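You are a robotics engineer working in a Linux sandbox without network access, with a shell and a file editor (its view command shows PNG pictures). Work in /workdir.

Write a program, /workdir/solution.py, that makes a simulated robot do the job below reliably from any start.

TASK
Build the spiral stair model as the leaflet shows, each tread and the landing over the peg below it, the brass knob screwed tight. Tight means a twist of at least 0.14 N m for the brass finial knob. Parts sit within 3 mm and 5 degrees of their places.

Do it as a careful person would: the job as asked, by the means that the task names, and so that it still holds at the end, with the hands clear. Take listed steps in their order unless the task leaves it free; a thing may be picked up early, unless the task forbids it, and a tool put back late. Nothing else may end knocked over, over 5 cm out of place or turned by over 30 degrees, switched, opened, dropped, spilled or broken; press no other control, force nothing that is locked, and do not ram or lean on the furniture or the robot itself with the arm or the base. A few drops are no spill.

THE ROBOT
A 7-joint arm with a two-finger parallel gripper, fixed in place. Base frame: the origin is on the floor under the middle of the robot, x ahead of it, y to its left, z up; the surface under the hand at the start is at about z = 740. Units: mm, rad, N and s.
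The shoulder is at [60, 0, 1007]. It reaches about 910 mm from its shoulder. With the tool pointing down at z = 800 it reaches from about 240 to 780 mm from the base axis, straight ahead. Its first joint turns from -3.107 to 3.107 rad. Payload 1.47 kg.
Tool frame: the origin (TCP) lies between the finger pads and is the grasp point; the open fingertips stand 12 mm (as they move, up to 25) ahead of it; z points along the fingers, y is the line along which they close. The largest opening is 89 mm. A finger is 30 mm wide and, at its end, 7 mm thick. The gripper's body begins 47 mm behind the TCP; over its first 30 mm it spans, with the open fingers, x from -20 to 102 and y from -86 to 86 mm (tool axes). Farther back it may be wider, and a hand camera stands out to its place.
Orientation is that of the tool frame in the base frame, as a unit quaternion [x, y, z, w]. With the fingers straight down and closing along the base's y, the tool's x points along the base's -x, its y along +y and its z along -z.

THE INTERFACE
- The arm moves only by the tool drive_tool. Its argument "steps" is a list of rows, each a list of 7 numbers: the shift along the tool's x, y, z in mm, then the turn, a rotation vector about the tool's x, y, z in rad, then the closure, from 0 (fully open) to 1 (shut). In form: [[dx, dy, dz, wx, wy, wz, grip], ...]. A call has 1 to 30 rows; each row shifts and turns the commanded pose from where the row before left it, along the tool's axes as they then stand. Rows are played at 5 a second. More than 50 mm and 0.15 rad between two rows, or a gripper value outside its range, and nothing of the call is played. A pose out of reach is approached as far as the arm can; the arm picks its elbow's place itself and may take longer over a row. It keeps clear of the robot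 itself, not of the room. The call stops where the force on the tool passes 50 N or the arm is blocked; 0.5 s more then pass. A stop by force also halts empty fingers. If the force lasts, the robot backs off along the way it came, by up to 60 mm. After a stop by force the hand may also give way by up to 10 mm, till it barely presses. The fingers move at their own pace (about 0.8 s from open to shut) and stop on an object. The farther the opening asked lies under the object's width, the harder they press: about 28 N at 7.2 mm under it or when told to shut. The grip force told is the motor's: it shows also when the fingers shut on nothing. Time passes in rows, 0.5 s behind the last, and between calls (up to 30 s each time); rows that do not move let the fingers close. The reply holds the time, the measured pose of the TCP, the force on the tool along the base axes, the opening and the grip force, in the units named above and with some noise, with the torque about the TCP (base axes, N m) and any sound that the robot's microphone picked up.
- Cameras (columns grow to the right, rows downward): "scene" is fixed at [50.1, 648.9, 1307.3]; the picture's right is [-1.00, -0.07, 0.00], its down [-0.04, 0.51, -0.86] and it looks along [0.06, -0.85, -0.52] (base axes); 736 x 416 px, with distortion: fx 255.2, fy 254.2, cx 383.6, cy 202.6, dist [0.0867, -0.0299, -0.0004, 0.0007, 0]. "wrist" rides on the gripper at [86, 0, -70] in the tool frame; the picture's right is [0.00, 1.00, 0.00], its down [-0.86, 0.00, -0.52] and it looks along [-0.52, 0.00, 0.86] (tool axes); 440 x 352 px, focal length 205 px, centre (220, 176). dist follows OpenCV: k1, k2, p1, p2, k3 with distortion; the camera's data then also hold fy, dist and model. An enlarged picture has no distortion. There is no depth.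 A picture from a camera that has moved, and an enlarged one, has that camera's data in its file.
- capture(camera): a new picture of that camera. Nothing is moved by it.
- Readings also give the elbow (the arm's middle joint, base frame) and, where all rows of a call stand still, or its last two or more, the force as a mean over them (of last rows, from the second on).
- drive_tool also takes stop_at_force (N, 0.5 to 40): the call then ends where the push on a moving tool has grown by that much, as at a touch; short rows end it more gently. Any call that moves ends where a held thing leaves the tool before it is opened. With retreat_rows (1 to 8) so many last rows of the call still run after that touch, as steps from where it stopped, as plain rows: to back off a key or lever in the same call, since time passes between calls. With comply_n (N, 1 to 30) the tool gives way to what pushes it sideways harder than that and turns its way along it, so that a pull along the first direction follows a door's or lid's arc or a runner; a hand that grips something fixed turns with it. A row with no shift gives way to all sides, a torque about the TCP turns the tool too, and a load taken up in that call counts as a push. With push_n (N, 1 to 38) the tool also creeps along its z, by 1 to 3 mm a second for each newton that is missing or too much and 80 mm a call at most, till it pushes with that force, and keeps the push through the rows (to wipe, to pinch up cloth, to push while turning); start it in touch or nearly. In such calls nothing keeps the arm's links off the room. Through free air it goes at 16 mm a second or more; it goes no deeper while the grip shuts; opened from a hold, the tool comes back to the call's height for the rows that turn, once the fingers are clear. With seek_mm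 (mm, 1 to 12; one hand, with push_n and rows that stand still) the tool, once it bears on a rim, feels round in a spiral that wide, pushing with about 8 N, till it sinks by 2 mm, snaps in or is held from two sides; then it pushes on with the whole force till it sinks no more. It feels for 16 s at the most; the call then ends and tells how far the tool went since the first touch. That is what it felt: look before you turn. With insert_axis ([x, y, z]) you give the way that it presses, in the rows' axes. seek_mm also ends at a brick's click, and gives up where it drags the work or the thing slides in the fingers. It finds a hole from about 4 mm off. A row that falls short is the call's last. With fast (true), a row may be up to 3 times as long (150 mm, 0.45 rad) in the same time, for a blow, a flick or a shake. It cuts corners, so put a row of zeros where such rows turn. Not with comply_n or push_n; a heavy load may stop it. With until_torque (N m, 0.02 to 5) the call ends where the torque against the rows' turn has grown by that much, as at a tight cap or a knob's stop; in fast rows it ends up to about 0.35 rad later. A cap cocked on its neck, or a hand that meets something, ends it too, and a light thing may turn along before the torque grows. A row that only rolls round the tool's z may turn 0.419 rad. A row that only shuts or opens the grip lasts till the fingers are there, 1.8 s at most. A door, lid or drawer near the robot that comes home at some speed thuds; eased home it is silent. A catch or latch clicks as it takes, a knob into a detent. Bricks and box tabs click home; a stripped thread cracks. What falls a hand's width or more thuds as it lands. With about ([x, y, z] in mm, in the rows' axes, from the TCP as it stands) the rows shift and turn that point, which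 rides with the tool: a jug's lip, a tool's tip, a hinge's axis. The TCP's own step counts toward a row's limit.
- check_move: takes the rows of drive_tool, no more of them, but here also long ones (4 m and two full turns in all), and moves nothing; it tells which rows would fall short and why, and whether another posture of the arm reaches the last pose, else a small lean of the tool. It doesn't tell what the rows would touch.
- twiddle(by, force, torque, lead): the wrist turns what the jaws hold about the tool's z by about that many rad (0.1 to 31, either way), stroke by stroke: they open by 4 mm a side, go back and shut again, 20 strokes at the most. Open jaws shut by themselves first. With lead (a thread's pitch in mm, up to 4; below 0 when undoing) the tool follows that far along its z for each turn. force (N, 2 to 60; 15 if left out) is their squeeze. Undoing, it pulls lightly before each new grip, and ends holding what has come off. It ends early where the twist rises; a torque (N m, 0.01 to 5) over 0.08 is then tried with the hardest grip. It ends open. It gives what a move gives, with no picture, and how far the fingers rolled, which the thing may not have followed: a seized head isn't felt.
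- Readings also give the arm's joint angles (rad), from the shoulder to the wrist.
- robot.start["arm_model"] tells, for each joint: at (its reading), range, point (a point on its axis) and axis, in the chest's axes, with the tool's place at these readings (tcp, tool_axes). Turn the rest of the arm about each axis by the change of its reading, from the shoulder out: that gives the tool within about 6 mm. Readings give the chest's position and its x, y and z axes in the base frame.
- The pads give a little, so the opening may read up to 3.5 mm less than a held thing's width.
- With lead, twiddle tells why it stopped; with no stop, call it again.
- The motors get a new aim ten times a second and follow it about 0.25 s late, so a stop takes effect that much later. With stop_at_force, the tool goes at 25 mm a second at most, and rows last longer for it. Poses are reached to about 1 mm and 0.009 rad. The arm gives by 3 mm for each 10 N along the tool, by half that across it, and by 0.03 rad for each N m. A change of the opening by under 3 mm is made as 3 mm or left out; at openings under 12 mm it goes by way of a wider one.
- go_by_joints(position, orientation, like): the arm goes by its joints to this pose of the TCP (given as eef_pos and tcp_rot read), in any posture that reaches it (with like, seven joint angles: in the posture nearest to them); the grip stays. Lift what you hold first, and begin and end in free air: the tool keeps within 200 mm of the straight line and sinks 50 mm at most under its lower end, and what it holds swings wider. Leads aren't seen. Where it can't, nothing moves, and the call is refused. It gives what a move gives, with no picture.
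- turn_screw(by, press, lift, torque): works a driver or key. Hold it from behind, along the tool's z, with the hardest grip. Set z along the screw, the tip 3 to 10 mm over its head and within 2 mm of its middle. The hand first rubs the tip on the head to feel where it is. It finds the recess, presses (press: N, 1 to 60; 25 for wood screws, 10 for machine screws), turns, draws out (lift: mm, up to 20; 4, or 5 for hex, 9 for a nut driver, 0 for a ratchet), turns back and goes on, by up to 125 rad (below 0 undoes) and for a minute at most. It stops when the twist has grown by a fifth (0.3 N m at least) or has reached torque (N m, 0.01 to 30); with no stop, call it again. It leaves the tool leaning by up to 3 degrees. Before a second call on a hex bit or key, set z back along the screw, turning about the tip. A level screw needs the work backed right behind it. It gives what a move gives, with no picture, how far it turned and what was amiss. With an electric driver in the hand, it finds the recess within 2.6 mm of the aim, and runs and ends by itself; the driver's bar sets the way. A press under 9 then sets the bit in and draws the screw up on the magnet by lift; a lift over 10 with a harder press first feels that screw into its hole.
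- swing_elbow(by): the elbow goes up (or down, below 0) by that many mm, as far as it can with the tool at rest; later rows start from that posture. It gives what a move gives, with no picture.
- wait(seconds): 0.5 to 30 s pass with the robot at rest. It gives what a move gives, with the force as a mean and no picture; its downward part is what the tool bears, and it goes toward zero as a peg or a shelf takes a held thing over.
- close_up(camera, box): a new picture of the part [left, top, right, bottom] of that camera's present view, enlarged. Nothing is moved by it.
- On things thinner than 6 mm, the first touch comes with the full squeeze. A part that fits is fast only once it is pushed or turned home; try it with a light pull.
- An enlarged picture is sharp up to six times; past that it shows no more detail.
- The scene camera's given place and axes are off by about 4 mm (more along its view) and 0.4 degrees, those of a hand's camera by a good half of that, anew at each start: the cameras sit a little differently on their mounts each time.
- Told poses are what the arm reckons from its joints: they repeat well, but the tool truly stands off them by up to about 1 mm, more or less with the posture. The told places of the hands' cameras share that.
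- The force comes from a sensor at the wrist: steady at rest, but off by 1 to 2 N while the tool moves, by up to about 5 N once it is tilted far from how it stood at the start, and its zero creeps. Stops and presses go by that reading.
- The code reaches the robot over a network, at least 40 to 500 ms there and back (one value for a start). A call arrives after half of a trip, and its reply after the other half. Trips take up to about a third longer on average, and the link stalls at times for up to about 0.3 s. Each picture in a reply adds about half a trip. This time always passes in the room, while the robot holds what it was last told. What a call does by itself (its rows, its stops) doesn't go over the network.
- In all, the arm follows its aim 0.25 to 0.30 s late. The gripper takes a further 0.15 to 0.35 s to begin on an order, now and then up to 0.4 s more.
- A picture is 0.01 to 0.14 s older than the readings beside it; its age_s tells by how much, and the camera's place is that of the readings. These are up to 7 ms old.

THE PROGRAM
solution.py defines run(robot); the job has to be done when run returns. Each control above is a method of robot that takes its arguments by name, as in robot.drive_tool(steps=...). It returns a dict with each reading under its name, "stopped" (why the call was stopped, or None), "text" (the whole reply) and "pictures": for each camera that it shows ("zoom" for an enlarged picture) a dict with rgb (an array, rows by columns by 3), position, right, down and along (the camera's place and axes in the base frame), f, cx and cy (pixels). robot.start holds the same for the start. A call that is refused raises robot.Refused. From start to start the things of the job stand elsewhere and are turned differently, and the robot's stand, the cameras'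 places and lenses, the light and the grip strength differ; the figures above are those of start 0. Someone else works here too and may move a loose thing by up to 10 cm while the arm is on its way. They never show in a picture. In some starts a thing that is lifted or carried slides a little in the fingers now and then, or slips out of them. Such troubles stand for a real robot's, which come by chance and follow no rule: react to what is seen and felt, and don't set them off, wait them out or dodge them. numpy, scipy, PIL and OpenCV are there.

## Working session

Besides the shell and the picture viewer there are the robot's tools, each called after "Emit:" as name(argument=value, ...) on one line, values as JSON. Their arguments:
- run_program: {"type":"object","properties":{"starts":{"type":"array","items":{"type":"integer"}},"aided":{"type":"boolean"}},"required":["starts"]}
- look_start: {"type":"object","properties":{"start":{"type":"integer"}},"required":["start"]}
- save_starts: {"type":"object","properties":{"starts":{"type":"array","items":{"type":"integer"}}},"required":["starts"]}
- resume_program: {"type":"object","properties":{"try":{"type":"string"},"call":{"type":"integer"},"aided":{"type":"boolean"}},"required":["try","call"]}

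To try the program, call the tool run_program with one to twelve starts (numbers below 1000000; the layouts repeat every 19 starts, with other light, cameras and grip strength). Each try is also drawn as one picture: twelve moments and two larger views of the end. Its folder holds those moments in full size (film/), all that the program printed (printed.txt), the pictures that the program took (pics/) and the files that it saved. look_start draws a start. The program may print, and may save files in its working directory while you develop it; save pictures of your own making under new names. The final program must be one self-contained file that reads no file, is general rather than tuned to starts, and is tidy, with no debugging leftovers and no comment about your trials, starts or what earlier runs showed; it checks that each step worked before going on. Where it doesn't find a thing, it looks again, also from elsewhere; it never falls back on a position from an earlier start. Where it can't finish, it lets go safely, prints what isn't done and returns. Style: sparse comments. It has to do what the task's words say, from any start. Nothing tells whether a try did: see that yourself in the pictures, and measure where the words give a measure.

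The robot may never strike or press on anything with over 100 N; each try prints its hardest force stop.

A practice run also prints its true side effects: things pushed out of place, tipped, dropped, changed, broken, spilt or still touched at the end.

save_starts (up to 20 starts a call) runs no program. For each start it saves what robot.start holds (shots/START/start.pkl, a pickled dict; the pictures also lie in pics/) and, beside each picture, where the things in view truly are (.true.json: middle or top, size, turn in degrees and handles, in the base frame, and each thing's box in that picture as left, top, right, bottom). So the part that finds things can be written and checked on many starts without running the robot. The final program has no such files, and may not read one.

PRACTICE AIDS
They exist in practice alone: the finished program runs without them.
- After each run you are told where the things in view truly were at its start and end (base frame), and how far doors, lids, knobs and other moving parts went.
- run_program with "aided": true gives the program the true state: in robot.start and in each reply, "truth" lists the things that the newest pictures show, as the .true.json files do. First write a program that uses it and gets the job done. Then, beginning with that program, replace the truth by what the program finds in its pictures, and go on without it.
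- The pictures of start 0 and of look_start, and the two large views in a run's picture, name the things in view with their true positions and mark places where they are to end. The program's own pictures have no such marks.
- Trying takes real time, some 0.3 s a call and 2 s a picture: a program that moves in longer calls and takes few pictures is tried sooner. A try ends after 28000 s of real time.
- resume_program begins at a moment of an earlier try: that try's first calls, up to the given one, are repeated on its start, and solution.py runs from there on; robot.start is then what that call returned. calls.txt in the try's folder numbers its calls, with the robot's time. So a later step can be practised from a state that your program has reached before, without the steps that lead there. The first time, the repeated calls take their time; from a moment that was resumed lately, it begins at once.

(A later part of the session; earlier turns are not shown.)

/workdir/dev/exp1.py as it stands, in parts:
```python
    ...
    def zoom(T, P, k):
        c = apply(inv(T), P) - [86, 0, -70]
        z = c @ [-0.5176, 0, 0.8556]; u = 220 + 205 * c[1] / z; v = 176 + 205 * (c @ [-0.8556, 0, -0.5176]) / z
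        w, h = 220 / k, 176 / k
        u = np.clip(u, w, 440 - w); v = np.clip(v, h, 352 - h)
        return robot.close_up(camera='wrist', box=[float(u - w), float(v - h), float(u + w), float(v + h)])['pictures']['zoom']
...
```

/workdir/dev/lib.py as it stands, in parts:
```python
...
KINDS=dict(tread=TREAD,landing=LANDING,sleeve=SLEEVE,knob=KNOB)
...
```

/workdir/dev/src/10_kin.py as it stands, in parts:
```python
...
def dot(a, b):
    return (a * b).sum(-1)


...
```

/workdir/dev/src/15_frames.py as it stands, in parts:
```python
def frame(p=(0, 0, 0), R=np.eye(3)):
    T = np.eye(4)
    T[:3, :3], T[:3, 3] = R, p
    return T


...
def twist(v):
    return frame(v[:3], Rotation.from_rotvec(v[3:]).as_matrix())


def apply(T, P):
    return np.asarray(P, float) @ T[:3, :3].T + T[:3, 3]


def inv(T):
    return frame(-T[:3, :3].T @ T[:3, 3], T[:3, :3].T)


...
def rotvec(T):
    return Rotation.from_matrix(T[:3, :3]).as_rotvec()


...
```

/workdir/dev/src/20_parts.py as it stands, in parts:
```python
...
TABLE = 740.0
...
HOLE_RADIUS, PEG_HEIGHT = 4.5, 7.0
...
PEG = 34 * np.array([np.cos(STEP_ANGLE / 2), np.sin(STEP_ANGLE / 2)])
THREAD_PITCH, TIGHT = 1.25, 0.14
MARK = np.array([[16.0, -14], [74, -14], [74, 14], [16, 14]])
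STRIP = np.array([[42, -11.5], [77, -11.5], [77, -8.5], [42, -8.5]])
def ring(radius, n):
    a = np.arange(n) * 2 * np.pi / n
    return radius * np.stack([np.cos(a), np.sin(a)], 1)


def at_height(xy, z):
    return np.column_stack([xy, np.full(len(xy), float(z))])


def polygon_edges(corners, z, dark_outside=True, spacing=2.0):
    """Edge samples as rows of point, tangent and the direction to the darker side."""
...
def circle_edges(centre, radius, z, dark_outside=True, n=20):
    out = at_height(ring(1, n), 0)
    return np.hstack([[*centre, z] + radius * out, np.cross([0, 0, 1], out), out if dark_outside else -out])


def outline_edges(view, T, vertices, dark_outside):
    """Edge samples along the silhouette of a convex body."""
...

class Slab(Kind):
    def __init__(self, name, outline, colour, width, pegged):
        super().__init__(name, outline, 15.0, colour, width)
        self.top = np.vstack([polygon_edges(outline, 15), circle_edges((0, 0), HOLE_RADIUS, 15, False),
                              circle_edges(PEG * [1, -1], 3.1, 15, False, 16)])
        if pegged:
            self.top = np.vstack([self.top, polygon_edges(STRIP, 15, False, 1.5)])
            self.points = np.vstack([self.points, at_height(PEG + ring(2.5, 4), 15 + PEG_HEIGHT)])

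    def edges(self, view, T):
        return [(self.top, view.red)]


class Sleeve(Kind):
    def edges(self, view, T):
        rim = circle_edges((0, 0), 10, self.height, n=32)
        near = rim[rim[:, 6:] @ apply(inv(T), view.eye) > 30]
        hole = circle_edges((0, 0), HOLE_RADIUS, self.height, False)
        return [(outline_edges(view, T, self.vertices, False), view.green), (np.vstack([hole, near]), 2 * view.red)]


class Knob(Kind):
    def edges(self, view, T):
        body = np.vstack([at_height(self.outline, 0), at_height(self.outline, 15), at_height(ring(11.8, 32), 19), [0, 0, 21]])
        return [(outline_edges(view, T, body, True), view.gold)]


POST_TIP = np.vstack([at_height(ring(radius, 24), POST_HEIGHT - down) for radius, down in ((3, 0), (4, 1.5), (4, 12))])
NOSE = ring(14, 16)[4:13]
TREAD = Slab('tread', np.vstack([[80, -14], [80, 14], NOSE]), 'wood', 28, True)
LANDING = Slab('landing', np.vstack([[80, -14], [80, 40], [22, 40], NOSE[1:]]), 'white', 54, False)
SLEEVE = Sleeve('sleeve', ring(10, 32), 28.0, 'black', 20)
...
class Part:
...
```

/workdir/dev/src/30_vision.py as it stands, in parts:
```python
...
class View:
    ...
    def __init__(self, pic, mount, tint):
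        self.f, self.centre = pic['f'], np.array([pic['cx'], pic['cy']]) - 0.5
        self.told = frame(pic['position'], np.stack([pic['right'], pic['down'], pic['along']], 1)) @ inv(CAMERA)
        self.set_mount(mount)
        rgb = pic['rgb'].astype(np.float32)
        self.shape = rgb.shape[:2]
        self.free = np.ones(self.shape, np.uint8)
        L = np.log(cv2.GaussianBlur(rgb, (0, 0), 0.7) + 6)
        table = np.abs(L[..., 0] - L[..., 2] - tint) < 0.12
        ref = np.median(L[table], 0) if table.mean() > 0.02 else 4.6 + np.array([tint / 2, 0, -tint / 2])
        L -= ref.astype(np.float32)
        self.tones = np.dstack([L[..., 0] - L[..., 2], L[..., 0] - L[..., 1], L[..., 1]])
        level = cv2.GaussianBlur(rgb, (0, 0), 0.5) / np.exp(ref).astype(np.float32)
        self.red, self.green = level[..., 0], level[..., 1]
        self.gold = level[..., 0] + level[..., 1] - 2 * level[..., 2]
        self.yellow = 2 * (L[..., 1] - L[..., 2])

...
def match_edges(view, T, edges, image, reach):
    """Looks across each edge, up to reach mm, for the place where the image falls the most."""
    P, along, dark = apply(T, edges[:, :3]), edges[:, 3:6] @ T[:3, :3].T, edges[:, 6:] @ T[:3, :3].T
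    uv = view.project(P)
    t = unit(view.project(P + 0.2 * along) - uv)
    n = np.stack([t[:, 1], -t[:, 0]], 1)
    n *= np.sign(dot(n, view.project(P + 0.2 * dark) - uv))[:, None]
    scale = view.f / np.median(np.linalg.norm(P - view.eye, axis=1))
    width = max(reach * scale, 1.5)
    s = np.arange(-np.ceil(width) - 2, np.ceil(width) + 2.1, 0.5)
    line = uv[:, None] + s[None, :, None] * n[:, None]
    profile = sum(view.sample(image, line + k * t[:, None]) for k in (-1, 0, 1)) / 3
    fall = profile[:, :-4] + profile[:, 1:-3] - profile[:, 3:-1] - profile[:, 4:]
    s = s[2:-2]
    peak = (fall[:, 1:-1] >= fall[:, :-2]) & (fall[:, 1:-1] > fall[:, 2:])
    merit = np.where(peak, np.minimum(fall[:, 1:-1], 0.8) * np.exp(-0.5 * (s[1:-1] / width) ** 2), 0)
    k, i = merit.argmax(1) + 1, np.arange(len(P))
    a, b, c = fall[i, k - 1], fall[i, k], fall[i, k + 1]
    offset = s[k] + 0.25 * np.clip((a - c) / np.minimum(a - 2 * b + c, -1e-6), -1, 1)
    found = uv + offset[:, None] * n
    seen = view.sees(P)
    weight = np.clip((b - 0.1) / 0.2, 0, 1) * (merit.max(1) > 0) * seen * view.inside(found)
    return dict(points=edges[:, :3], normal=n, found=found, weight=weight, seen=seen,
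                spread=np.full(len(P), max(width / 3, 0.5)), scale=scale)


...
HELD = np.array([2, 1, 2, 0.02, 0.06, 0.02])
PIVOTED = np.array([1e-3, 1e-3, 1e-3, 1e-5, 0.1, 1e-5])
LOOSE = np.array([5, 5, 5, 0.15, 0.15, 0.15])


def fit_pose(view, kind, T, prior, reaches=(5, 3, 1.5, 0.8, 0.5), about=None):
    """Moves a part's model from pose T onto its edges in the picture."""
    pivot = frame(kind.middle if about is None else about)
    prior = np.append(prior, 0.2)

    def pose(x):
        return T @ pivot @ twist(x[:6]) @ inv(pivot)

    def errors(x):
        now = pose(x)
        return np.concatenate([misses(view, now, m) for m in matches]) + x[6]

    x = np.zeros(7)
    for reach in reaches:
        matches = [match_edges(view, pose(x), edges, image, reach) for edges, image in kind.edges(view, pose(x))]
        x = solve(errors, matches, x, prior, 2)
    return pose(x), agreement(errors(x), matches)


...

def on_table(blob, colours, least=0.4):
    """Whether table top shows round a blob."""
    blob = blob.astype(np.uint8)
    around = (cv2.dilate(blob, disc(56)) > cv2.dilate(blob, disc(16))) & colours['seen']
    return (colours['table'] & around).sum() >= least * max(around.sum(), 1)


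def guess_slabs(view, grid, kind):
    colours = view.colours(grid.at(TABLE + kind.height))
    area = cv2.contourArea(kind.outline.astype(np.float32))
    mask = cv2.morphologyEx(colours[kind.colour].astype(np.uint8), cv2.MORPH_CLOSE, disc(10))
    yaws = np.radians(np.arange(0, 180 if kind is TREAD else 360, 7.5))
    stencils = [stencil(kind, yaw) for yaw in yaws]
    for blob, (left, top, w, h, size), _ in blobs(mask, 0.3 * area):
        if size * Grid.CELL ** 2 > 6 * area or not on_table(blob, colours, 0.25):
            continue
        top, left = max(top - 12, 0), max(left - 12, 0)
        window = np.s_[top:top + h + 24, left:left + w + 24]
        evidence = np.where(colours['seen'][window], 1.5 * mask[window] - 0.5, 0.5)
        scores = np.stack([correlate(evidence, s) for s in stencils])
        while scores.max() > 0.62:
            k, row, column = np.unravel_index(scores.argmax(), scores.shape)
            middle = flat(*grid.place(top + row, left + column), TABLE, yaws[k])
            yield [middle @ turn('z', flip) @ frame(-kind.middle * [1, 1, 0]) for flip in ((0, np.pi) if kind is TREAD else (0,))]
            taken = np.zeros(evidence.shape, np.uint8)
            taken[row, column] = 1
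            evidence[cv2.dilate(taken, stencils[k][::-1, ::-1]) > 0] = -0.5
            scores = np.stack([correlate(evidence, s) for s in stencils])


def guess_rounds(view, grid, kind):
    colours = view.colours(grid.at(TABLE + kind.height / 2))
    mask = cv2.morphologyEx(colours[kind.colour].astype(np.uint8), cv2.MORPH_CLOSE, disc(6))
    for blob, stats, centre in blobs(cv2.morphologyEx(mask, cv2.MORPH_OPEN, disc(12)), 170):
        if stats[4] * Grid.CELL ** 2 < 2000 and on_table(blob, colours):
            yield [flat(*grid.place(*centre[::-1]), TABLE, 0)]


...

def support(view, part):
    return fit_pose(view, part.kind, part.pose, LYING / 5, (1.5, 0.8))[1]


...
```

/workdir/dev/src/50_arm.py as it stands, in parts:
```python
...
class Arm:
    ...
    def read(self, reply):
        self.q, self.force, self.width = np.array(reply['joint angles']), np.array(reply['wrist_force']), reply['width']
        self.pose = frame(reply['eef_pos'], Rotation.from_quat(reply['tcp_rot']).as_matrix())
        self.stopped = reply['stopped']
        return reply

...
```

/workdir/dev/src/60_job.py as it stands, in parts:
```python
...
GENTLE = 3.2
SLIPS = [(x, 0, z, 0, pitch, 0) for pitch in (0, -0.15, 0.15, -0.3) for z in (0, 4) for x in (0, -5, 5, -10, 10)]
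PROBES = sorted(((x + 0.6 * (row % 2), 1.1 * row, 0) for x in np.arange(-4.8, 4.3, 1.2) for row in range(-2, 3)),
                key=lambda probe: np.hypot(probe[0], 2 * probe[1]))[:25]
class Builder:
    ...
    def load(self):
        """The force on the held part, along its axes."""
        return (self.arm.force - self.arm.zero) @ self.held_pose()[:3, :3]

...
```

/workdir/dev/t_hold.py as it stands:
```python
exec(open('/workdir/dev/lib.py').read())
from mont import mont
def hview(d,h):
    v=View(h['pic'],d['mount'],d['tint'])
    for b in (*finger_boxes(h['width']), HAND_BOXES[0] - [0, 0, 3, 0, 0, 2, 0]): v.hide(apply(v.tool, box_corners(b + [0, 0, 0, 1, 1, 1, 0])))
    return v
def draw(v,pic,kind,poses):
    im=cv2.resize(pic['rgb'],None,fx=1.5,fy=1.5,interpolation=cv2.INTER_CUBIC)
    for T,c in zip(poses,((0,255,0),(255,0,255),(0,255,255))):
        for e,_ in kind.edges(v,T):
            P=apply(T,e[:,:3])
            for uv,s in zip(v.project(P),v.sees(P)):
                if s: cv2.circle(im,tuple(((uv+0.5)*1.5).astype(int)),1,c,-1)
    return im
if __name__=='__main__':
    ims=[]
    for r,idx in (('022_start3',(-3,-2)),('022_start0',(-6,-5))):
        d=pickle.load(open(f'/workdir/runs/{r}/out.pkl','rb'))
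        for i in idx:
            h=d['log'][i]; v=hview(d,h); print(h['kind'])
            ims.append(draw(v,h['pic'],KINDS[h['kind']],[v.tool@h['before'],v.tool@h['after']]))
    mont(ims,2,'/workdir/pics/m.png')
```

View /workdir/pics/m.png

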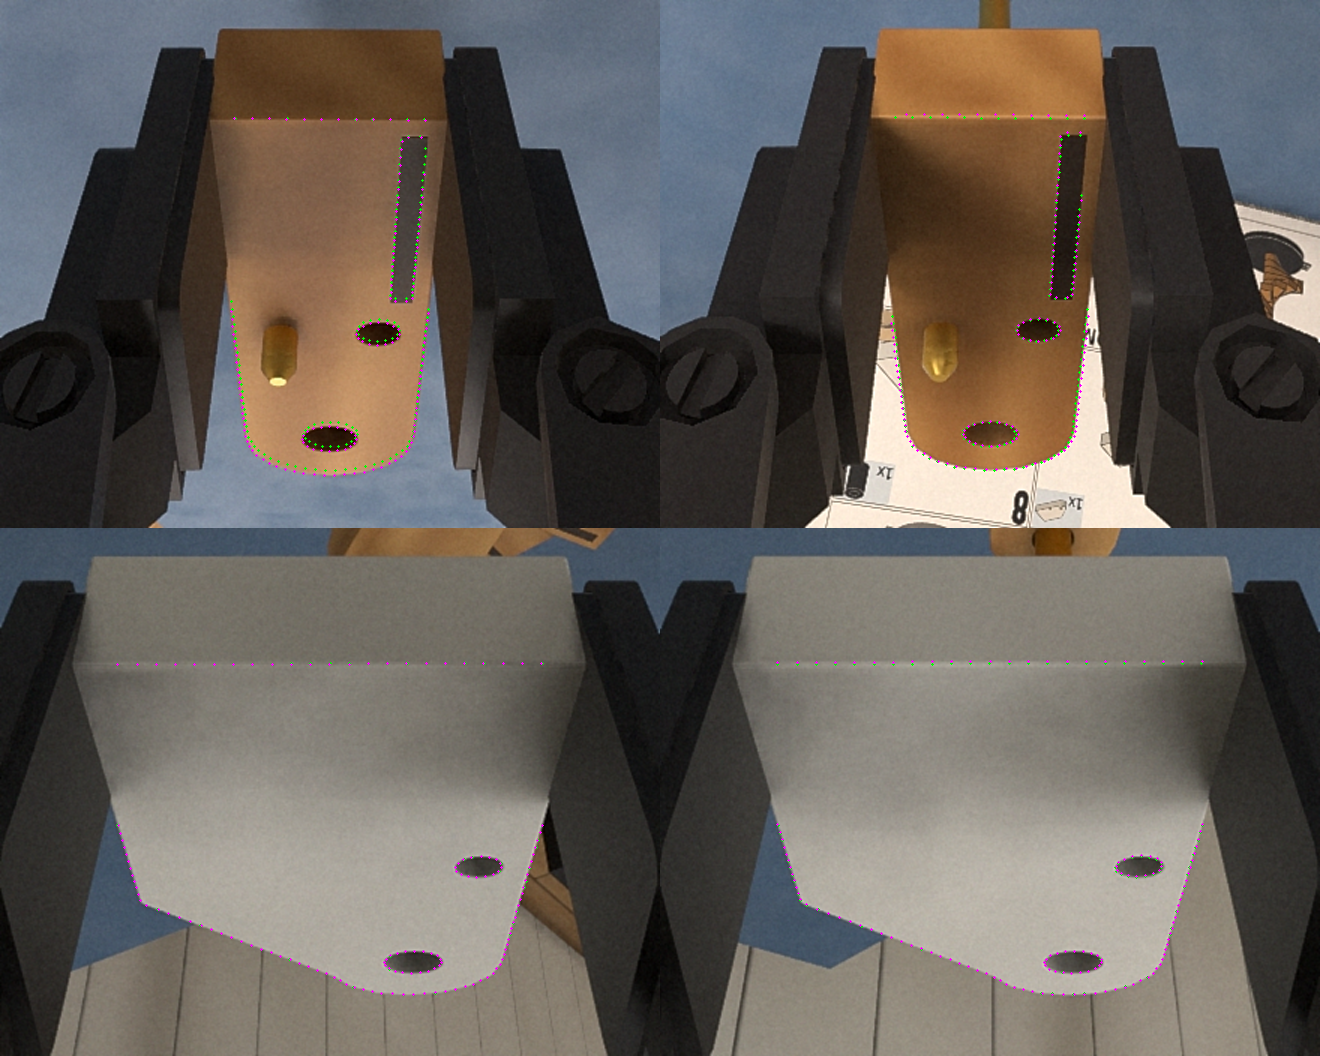

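```bash
cd /workdir; python - <<'EOF'
p='dev/src/20_parts.py'
s=open(p).read()
a=s.index("class Slab(Kind):"); b=s.index("POST_TIP =")
s=s[:a]+'''class Slab(Kind):
    def __init__(self, name, outline, colour, width, pegged):
        super().__init__(name, outline, 15.0, colour, width)
        self.rim, self.foot = polygon_edges(outline, 15), polygon_edges(outline, 0)
        self.marks = np.vstack([circle_edges((0, 0), HOLE_RADIUS, 15, False), circle_edges(SOCKET, 3.1, 15, False, 16)])
        if pegged:
            self.marks = np.vstack([self.marks, polygon_edges(STRIP, 15, False, 1.5)])
            self.points = np.vstack([self.points, at_height(PEG + ring(2.5, 4), 15 + PEG_HEIGHT)])

    def edges(self, view, T, on_table):
        if on_table:
            return [(np.vstack([self.rim, self.marks]), view.red)]
        facing = dot(self.foot[:, 6:], apply(inv(T), view.eye) - self.foot[:, :3]) > 25
        return [(self.marks, view.red), (np.vstack([self.rim, self.foot[facing]]), view.level)]


class Sleeve(Kind):
    def edges(self, view, T, on_table):
        rim = circle_edges((0, 0), 10, self.height, n=32)
        near = rim[rim[:, 6:] @ apply(inv(T), view.eye) > 30]
        hole = circle_edges((0, 0), HOLE_RADIUS, self.height, False)
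        return [(outline_edges(view, T, self.vertices, False), view.green), (np.vstack([hole, near]), 2 * view.red)]


class Knob(Kind):
    def edges(self, view, T, on_table):
        body = np.vstack([at_height(self.outline, 0), at_height(self.outline, 15), at_height(ring(11.8, 32), 19), [0, 0, 21]])
        return [(outline_edges(view, T, body, True), view.gold if on_table else view.level)]


'''+s[b:]
s=s.replace("THREAD_PITCH, TIGHT","SOCKET = PEG * [1, -1]\nTHREAD_PITCH, TIGHT")
open(p,'w').write(s)

p='dev/src/30_vision.py'
s=open(p).read()
s=s.replace("""        level = cv2.GaussianBlur(rgb, (0, 0), 0.5) / np.exp(ref).astype(np.float32)
""","""        self.level = level = cv2.GaussianBlur(rgb, (0, 0), 0.5) / np.exp(ref).astype(np.float32)
""")
s=s.replace('''for the place where the image falls the most."""''','''for where the image falls the most or, if in colour, changes the most."""''')
s=s.replace("""    s = s[2:-2]
""","""    if image.ndim == 3:
        fall = np.sqrt((fall ** 2).mean(-1))
    s = s[2:-2]
""")
s=s.replace("""def fit_pose(view, kind, T, prior, reaches=(5, 3, 1.5, 0.8, 0.5), about=None):""","""def fit_pose(view, kind, T, prior, reaches=(5, 3, 1.5, 0.8, 0.5), about=None):""")
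s=s.replace("""    pivot = frame(kind.middle if about is None else about)
    prior = np.append(prior, 0.2)
""","""    pivot, on_table = frame(kind.middle if about is None else about), T[2, 3] < TABLE + 3
    prior = np.append(prior, 0.2)
""")
s=s.replace("kind.edges(view, pose(x))]","kind.edges(view, pose(x), on_table)]")
s=s.replace("def on_table(blob","def stands_alone(blob").replace("not on_table(blob","not stands_alone(blob").replace("and on_table(blob","and stands_alone(blob")
s=s.replace('''def support(view, part):''','''def find_held(view, held, prior):
    """Pose in the hand of a held part, which may have slid or tipped between the pads."""
    pads, best = frame((0, 0, 18)), (None, 0)
    about = apply(inv(held.pose), pads[:3, 3])
    for slip in SLIPS if prior is HELD else SLIPS[:1]:
        pose = view.tool @ pads @ twist(slip) @ inv(pads) @ held.pose
        pose, quality = fit_pose(view, held.kind, pose, prior, (3, 2, 1, 0.6), about)
        if quality > best[1] + 0.08:
            best = pose, quality
        if quality > 0.85:
            break
    pose, quality = fit_pose(view, held.kind, view.tool @ held.pose if best[0] is None else best[0], prior, (0.8, 0.5, 0.4), about)
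    return inv(view.tool) @ pose, quality


def support(view, part):''')
s=s.replace("LOOSE = np.array([5, 5, 5, 0.15, 0.15, 0.15])\n","LOOSE = np.array([5, 5, 5, 0.15, 0.15, 0.15])\nSLIPS = [(x, 0, z, 0, pitch, 0) for pitch in (0, -0.15, 0.15, -0.3) for z in (0, 4) for x in (0, -5, 5, -10, 10)]\n")
open(p,'w').write(s)
p='dev/src/60_job.py'
s=open(p).read()
s=s.replace("SLIPS = [(x, 0, z, 0, pitch, 0) for pitch in (0, -0.15, 0.15, -0.3) for z in (0, 4) for x in (0, -5, 5, -10, 10)]\n","")
open(p,'w').write(s)
EOF
sed -i 's/for e,_ in kind.edges(v,T)/for e,_ in kind.edges(v,T,False)/' dev/t_hold.py
cat > dev/t_hold2.py <<'EOF'
exec(open('/workdir/dev/t_hold.py').read().split("if __name__")[0])
rng=np.random.default_rng(0)
for r in ('015_start9','020_start9','022_start0','022_start3'):
    d=pickle.load(open(f'/workdir/runs/{r}/out.pkl','rb'))
    seen={}
    for i,h in enumerate(d['log']):
        seen[h['k']]=seen.get(h['k'],0)+1
        if seen[h['k']]>2: continue
        v=hview(d,h); kind=KINDS[h['kind']]
        t=time.time()
        P,q=find_held(v,Part(kind,h['before']),HELD)
        t=time.time()-t
        D=inv(h['after'])@P
        E=[]
        for _ in range(3):
            s=[rng.uniform(-9,9),0,rng.uniform(-3,2),0,rng.uniform(-.15,.15),0]
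            pads=frame((0,0,18))
            P2,q2=find_held(v,Part(kind,pads@twist(s)@inv(pads)@P),HELD)
            E.append(np.linalg.norm((P2-P)[:3,3]))
        print(r[4:],h['k'],h['kind'][:3],f'q{q:.2f}',D[:3,3].round(1),np.degrees(rotvec(D)).round(1),np.round(E,1),f'{t:.1f}s')
EOF
python dev/t_hold2.py
```

```text
start9 0 tre q0.96 [-0.1 -0.1 -0.1] [-0.4 -0.1  0. ] [0. 0. 0.] 0.0s
start9 0 tre q0.81 [1.  0.  0.4] [ 0.  -0.3  0.1] [0.  0.  0.1] 0.5s
start9 1 tre q0.98 [-0.1  0.  -0.1] [-0.  0. -0.] [0. 0. 0.] 0.0s
start9 1 tre q0.98 [ 0.4 -0.   0.2] [ 0.1 -0.1  0.1] [0. 0. 0.] 0.0s
start9 2 tre q0.98 [-0.7  0.1 -0.3] [ 0.5 -0.2  0. ] [0. 0. 0.] 0.0s
start9 2 tre q0.95 [0. 0. 0.] [ 0.2 -0.   0. ] [0. 0. 0.] 0.0s
start9 3 tre q0.98 [ 0.1 -0.  -0. ] [ 0.2 -0.1  0.1] [0. 0. 0.] 0.0s
start9 3 tre q0.98 [-0. -0. -0.] [ 0.1 -0.1  0. ] [0. 0. 0.] 0.0s
start9 4 tre q0.97 [-0.1  0.  -0.1] [ 0.2 -0.   0. ] [0. 0. 0.] 0.0s
start9 4 tre q0.99 [-0.2  0.  -0.1] [ 0.1 -0.   0. ] [0. 0. 0.] 0.0s
start9 5 tre q0.94 [-0.9  0.  -0.4] [ 0.6 -0.1  0.1] [0. 0. 0.] 0.0s
start9 5 tre q0.99 [ 0.  -0.2 -0. ] [-0.6  0.   0.1] [0. 0. 0.] 0.0s
start9 6 tre q0.95 [-0.7 -0.1 -0.3] [-0.2  0.1  0. ] [0. 0. 0.] 0.0s
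start9 6 tre q0.99 [-1.2 -0.1 -0.6] [0.1 0.  0. ] [0. 0. 0.] 0.0s
start9 0 tre q0.95 [-0.2 -0.1 -0.1] [-0.3 -0.   0. ] [0. 0. 0.] 0.0s
start9 0 tre q0.83 [1.  0.  0.4] [ 0.1 -0.3  0.1] [0.  0.  0.1] 0.4s
start9 1 tre q0.99 [-0.1 -0.  -0. ] [-0.1  0.  -0. ] [0. 0. 0.] 0.0s
start9 1 tre q0.97 [ 0.4 -0.   0.2] [ 0.1 -0.1  0.1] [0. 0. 0.] 0.0s
start9 2 tre q0.99 [-0.6  0.1 -0.3] [ 0.5 -0.2  0. ] [0. 0. 0.] 0.0s
start9 2 tre q0.95 [ 0.  0. -0.] [ 0.1 -0.   0. ] [0. 0. 0.] 0.0s
start9 3 tre q0.98 [ 0.2 -0.   0. ] [ 0.3 -0.2  0.1] [0. 0. 0.] 0.0s
start9 3 tre q0.97 [-0. -0. -0.] [ 0.2 -0.1  0.1] [0. 0. 0.] 0.0s
start9 4 tre q0.97 [-0.2  0.  -0.1] [ 0.2 -0.   0. ] [0. 0. 0.] 0.0s
start9 4 tre q0.99 [-0.3  0.  -0.1] [ 0.3 -0.   0. ] [0. 0. 0.] 0.0s
start9 5 tre q0.94 [-3.1 -0.1 -1.2] [ 0.5 -0.8  0.1] [0. 0. 0.] 0.0s
start9 5 tre q0.95 [-0.1 -0.2 -0.1] [-0.4  0.   0.1] [0. 0. 0.] 0.0s
start9 6 tre q0.95 [-0.7 -0.2 -0.4] [-0.4  0.1  0. ] [0. 0. 0.] 0.0s
start9 6 tre q0.99 [-1.  -0.2 -0.4] [-0.3  0.2 -0. ] [0. 0. 0.] 0.0s
start9 7 tre q0.97 [0.6 0.  0.2] [ 0.  -0.2  0. ] [0. 0. 0.] 0.0s
start9 7 tre q1.00 [-0.5  0.2 -0.3] [ 0.8 -0.2 -0.1] [0. 0. 0.] 0.0s
start0 0 tre q0.98 [ 0.5 -0.1  0.2] [ 0.1 -0.2  0.1] [0. 0. 0.] 0.0s
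start0 0 tre q0.83 [1.1 0.  0.5] [ 0.2 -0.3  0.1] [0. 0. 0.] 0.7s
start0 1 tre q0.98 [-0.1 -0.  -0. ] [ 0.1 -0.   0.1] [0. 0. 0.] 0.0s
start0 1 tre q0.99 [ 0.7 -0.1  0.3] [ 0.  -0.2  0.1] [0. 0. 0.] 0.0s
start0 2 tre q0.98 [0.7 0.1 0.3] [ 0.1 -0.2  0. ] [0. 0. 0.] 0.0s
start0 2 tre q0.99 [0.2 0.  0.1] [ 0.  -0.1  0. ] [0. 0. 0.] 0.0s
start0 3 tre q1.00 [-0.9  0.1 -0.4] [ 0.4 -0.  -0. ] [0. 0. 0.] 0.0s
start0 3 tre q0.97 [-0.1  0.  -0. ] [ 0.2 -0.   0. ] [0. 0. 0.] 0.0s
start0 4 tre q0.95 [0.2 0.  0.1] [ 0.  -0.1  0. ] [0. 0. 0.] 0.0s
start0 4 tre q1.00 [ 0.1 -0.1  0. ] [ 0.1 -0.1  0.1] [0. 0. 0.] 0.0s
start0 5 tre q1.00 [-0.1 -0.  -0. ] [0.1 0.  0.1] [0. 0. 0.] 0.0s
start0 5 tre q1.00 [ 0.2 -0.3  0.1] [-0.9  0.   0.1] [0. 0. 0.] 0.0s
start0 6 tre q0.94 [-0.1 -0.  -0.1] [-0.1  0.   0. ] [0. 0. 0.] 0.0s
start0 6 tre q1.00 [-0.1 -0.4 -0. ] [-1.1  0.1  0.1] [0. 0. 0.] 0.0s
start0 7 tre q0.99 [0.8 0.  0.3] [ 0.1 -0.2  0.1] [0. 0. 0.] 0.0s
start0 7 tre q1.00 [-3.1 -0.  -1.4] [ 0.1  0.5 -0.2] [0. 0. 0.] 0.0s
start0 8 tre q0.94 [0.1 0.  0. ] [ 0.1 -0.   0. ] [0. 0. 0.] 0.0s
start0 8 tre q0.99 [1.6 0.4 0.6] [ 1.2 -0.8  0.1] [0. 0. 0.] 0.0s
start0 9 tre q0.93 [0.3 0.1 0.1] [ 0.2 -0.1  0. ] [0. 0. 0.] 0.0s
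start0 9 tre q1.00 [-0.3  0.1 -0.1] [ 0.4 -0.2  0. ] [0. 0. 0.] 0.0s
start0 10 tre q1.00 [0.1 0.  0.1] [-0. -0.  0.] [0.  0.  0.1] 0.0s
start0 10 tre q1.00 [-0.2  0.1 -0.1] [ 0.5 -0.1  0. ] [0. 0. 0.] 0.0s
start0 11 tre q0.99 [0.2 0.1 0. ] [ 0.5 -0.4  0.1] [0. 0. 0.] 0.0s
start0 11 tre q1.00 [-0.1  0.1 -0.1] [ 0.5 -0.1  0. ] [0. 0. 0.] 0.0s
start0 12 lan q0.90 [ 0. -0.  0.] [ 0.  0. -0.] [0. 0. 0.] 0.0s
start0 12 lan q0.93 [-0.3 -0.  -0.1] [ 0. -0.  0.] [0. 0. 0.] 0.0s
start0 13 sle q0.78 [0. 0. 0.] [0. 0. 0.] [0. 0. 0.] 0.6s
start0 13 sle q0.79 [-0. -0. -0.] [-0. -0. -0.] [0. 0. 0.] 0.5s
start0 14 kno q0.96 [ 0.4 -0.1  0.2] [-0.3 -1.3  0.1] [0.  0.  0.2] 0.0s
start0 14 kno q0.88 [-0.5 -0.  -0.2] [-0.3  2.5  0. ] [0.1 0.  0.6] 0.0s
start3 0 tre q0.99 [-0.2  0.1 -0.1] [ 0.4 -0.2  0. ] [0. 0. 0.] 0.0s
start3 0 tre q0.91 [0.6 0.1 0.2] [ 0.1 -0.2  0. ] [0. 0. 0.] 0.0s
start3 1 tre q1.00 [-0.6  0.1 -0.3] [ 0.5 -0.2  0. ] [0. 0. 0.] 0.0s
start3 1 tre q0.95 [ 0.9 -0.1  0.4] [ 0.1 -0.3  0.2] [0.  0.1 0.1] 0.0s
start3 2 tre q0.98 [-0.7  0.1 -0.3] [ 0.5 -0.1  0. ] [0. 0. 0.] 0.0s
start3 2 tre q0.99 [0.2 0.  0.1] [ 0.1 -0.   0. ] [0. 0. 0.] 0.0s
start3 3 tre q0.99 [-1.5  0.  -0.7] [ 0.3  0.  -0. ] [0. 0. 0.] 0.0s
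start3 3 tre q0.97 [ 0.1 -0.   0.1] [ 0.2 -0.1  0.1] [0. 0. 0.] 0.0s
start3 4 tre q1.00 [ 0.   0.1 -0. ] [ 0.4 -0.1  0. ] [0. 0. 0.] 0.0s
start3 4 tre q0.99 [ 0.2 -0.   0. ] [ 0.2 -0.1  0.1] [0. 0. 0.] 0.0s
start3 5 tre q0.99 [0.1 0.1 0. ] [ 0.6 -0.4  0.1] [0. 0. 0.] 0.0s
start3 5 tre q0.97 [ 0.3 -0.4  0.1] [-0.8  0.   0.2] [0. 0. 0.] 0.0s
start3 6 tre q0.96 [1.  0.2 0.4] [ 0.3 -0.3  0. ] [0. 0. 0.] 0.0s
start3 6 tre q1.00 [-0.7 -0.1 -0.3] [ 0.4 -0.1  0.2] [0. 0. 0.] 0.0s
start3 7 tre q1.00 [ 0.6 -0.1  0.3] [ 0.  -0.2  0.1] [0. 0. 0.] 0.0s
start3 7 tre q1.00 [-3.   0.1 -1.3] [ 0.3  0.5 -0.2] [0. 0. 0.] 0.0s
```

```bash
cd /workdir; cat > dev/t_hold3.py <<'EOF'
exec(open('/workdir/dev/t_hold.py').read().split("if __name__")[0])
for r in ('020_start9','022_start0','022_start3'):
    d=pickle.load(open(f'/workdir/runs/{r}/out.pkl','rb'))
    by={}
    for h in d['log']: by.setdefault(h['k'],[]).append(h)
    out=[]
    for k,hs in by.items():
        if len(hs)<2: continue
        P=[find_held(hview(d,h),Part(KINDS[h['kind']],h['before']),HELD)[0] for h in hs[:2]]
        D=inv(P[0])@P[1]; out.append([*D[:3,3],*np.degrees(rotvec(D))])
    print(r); print(np.array(out).round(1).T)
# seated parts
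import os
def loadpic(f):
    j=json.load(open(f.replace('.png','.json'))); j={k:(np.array(v) if isinstance(v,list) else v) for k,v in j.items()}; j['rgb']=cv2.imread(f)[:,:,::-1].copy(); return j
print(open(sorted(glob.glob('/workdir/runs/022_start0/pics/*zoom.json'))[-1]).read()[:500])
EOF
python dev/t_hold3.py
```

```text
020_start9
[[-0.3  0.1 -0.5 -0.2  0.2  0.5  0.  -0. ]
 [-0.  -0.   0.   0.  -0.   0.   0.   0. ]
 [-0.1  0.  -0.2 -0.   0.1 -0.  -0.  -0.2]
 [ 0.1  0.2 -0.1 -0.1  0.1  0.2  0.1  0. ]
 [ 0.1 -0.   0.3  0.1 -0.1 -0.3 -0.1 -0.1]
 [ 0.   0.1 -0.1 -0.1  0.   0.  -0.  -0. ]]
022_start0
[[ 0.1  0.1 -0.2  0.   0.1  0.2  0.1 -0.   0.3  0.7  0.1 -0.4  0.7 -0.  -0. ]
 [-0.  -0.1  0.   0.3  0.  -0.  -0.1 -0.1  0.1 -0.   0.   0.  -0.   0.  -0. ]
 [ 0.1  0.  -0.1 -0.  -0.   0.1 -0.  -0.1  0.  -3.4  0.1 -0.1 -7.  -0.   0. ]
 [ 0.1  0.  -0.2 -0.  -0.   0.  -0.2  0.   0.1  0.1  0.1  0.   0.1 -0.   0.1]
 [-0.  -0.1  0.1  0.1 -0.1 -0.2 -0.1 -0.1 -0.2 -2.7 -0.   0.2 -4.9 -0.   0.3]
 [ 0.1  0.1 -0.1 -0.2 -0.   0.   0.1  0.1 -0.   0.1 -0.  -0.1  0.   0.  -0.1]]
022_start3
[[-0.1  0.3 -0.2  0.3  0.2  0.3 -0.1 -0. ]
 [ 0.2  0.1  0.1  0.1  0.2  0.1  0.1 -0.1]
 [-0.   0.1 -0.1  0.1  0.  -0.  -0.2 -0.1]
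 [ 0.1 -0.1 -0.   0.1 -0.   0.   0.1  0.2]
 [ 0.1 -0.1  0.1 -0.  -0.  -0.1 -0.1 -0.1]
 [-0.2 -0.1 -0.1 -0.  -0.1 -0.1 -0.1  0.1]]
{"position": [606.1, 137.2, 1110.0], "right": [1.0, -0.0007, 0.0015], "down": [-0.0014, -0.8565, 0.5161], "along": [0.0009, -0.5161, -0.8565], "f": 967.7, "cx": 221.9, "cy": -55.1, "age_s": 0.046}
```

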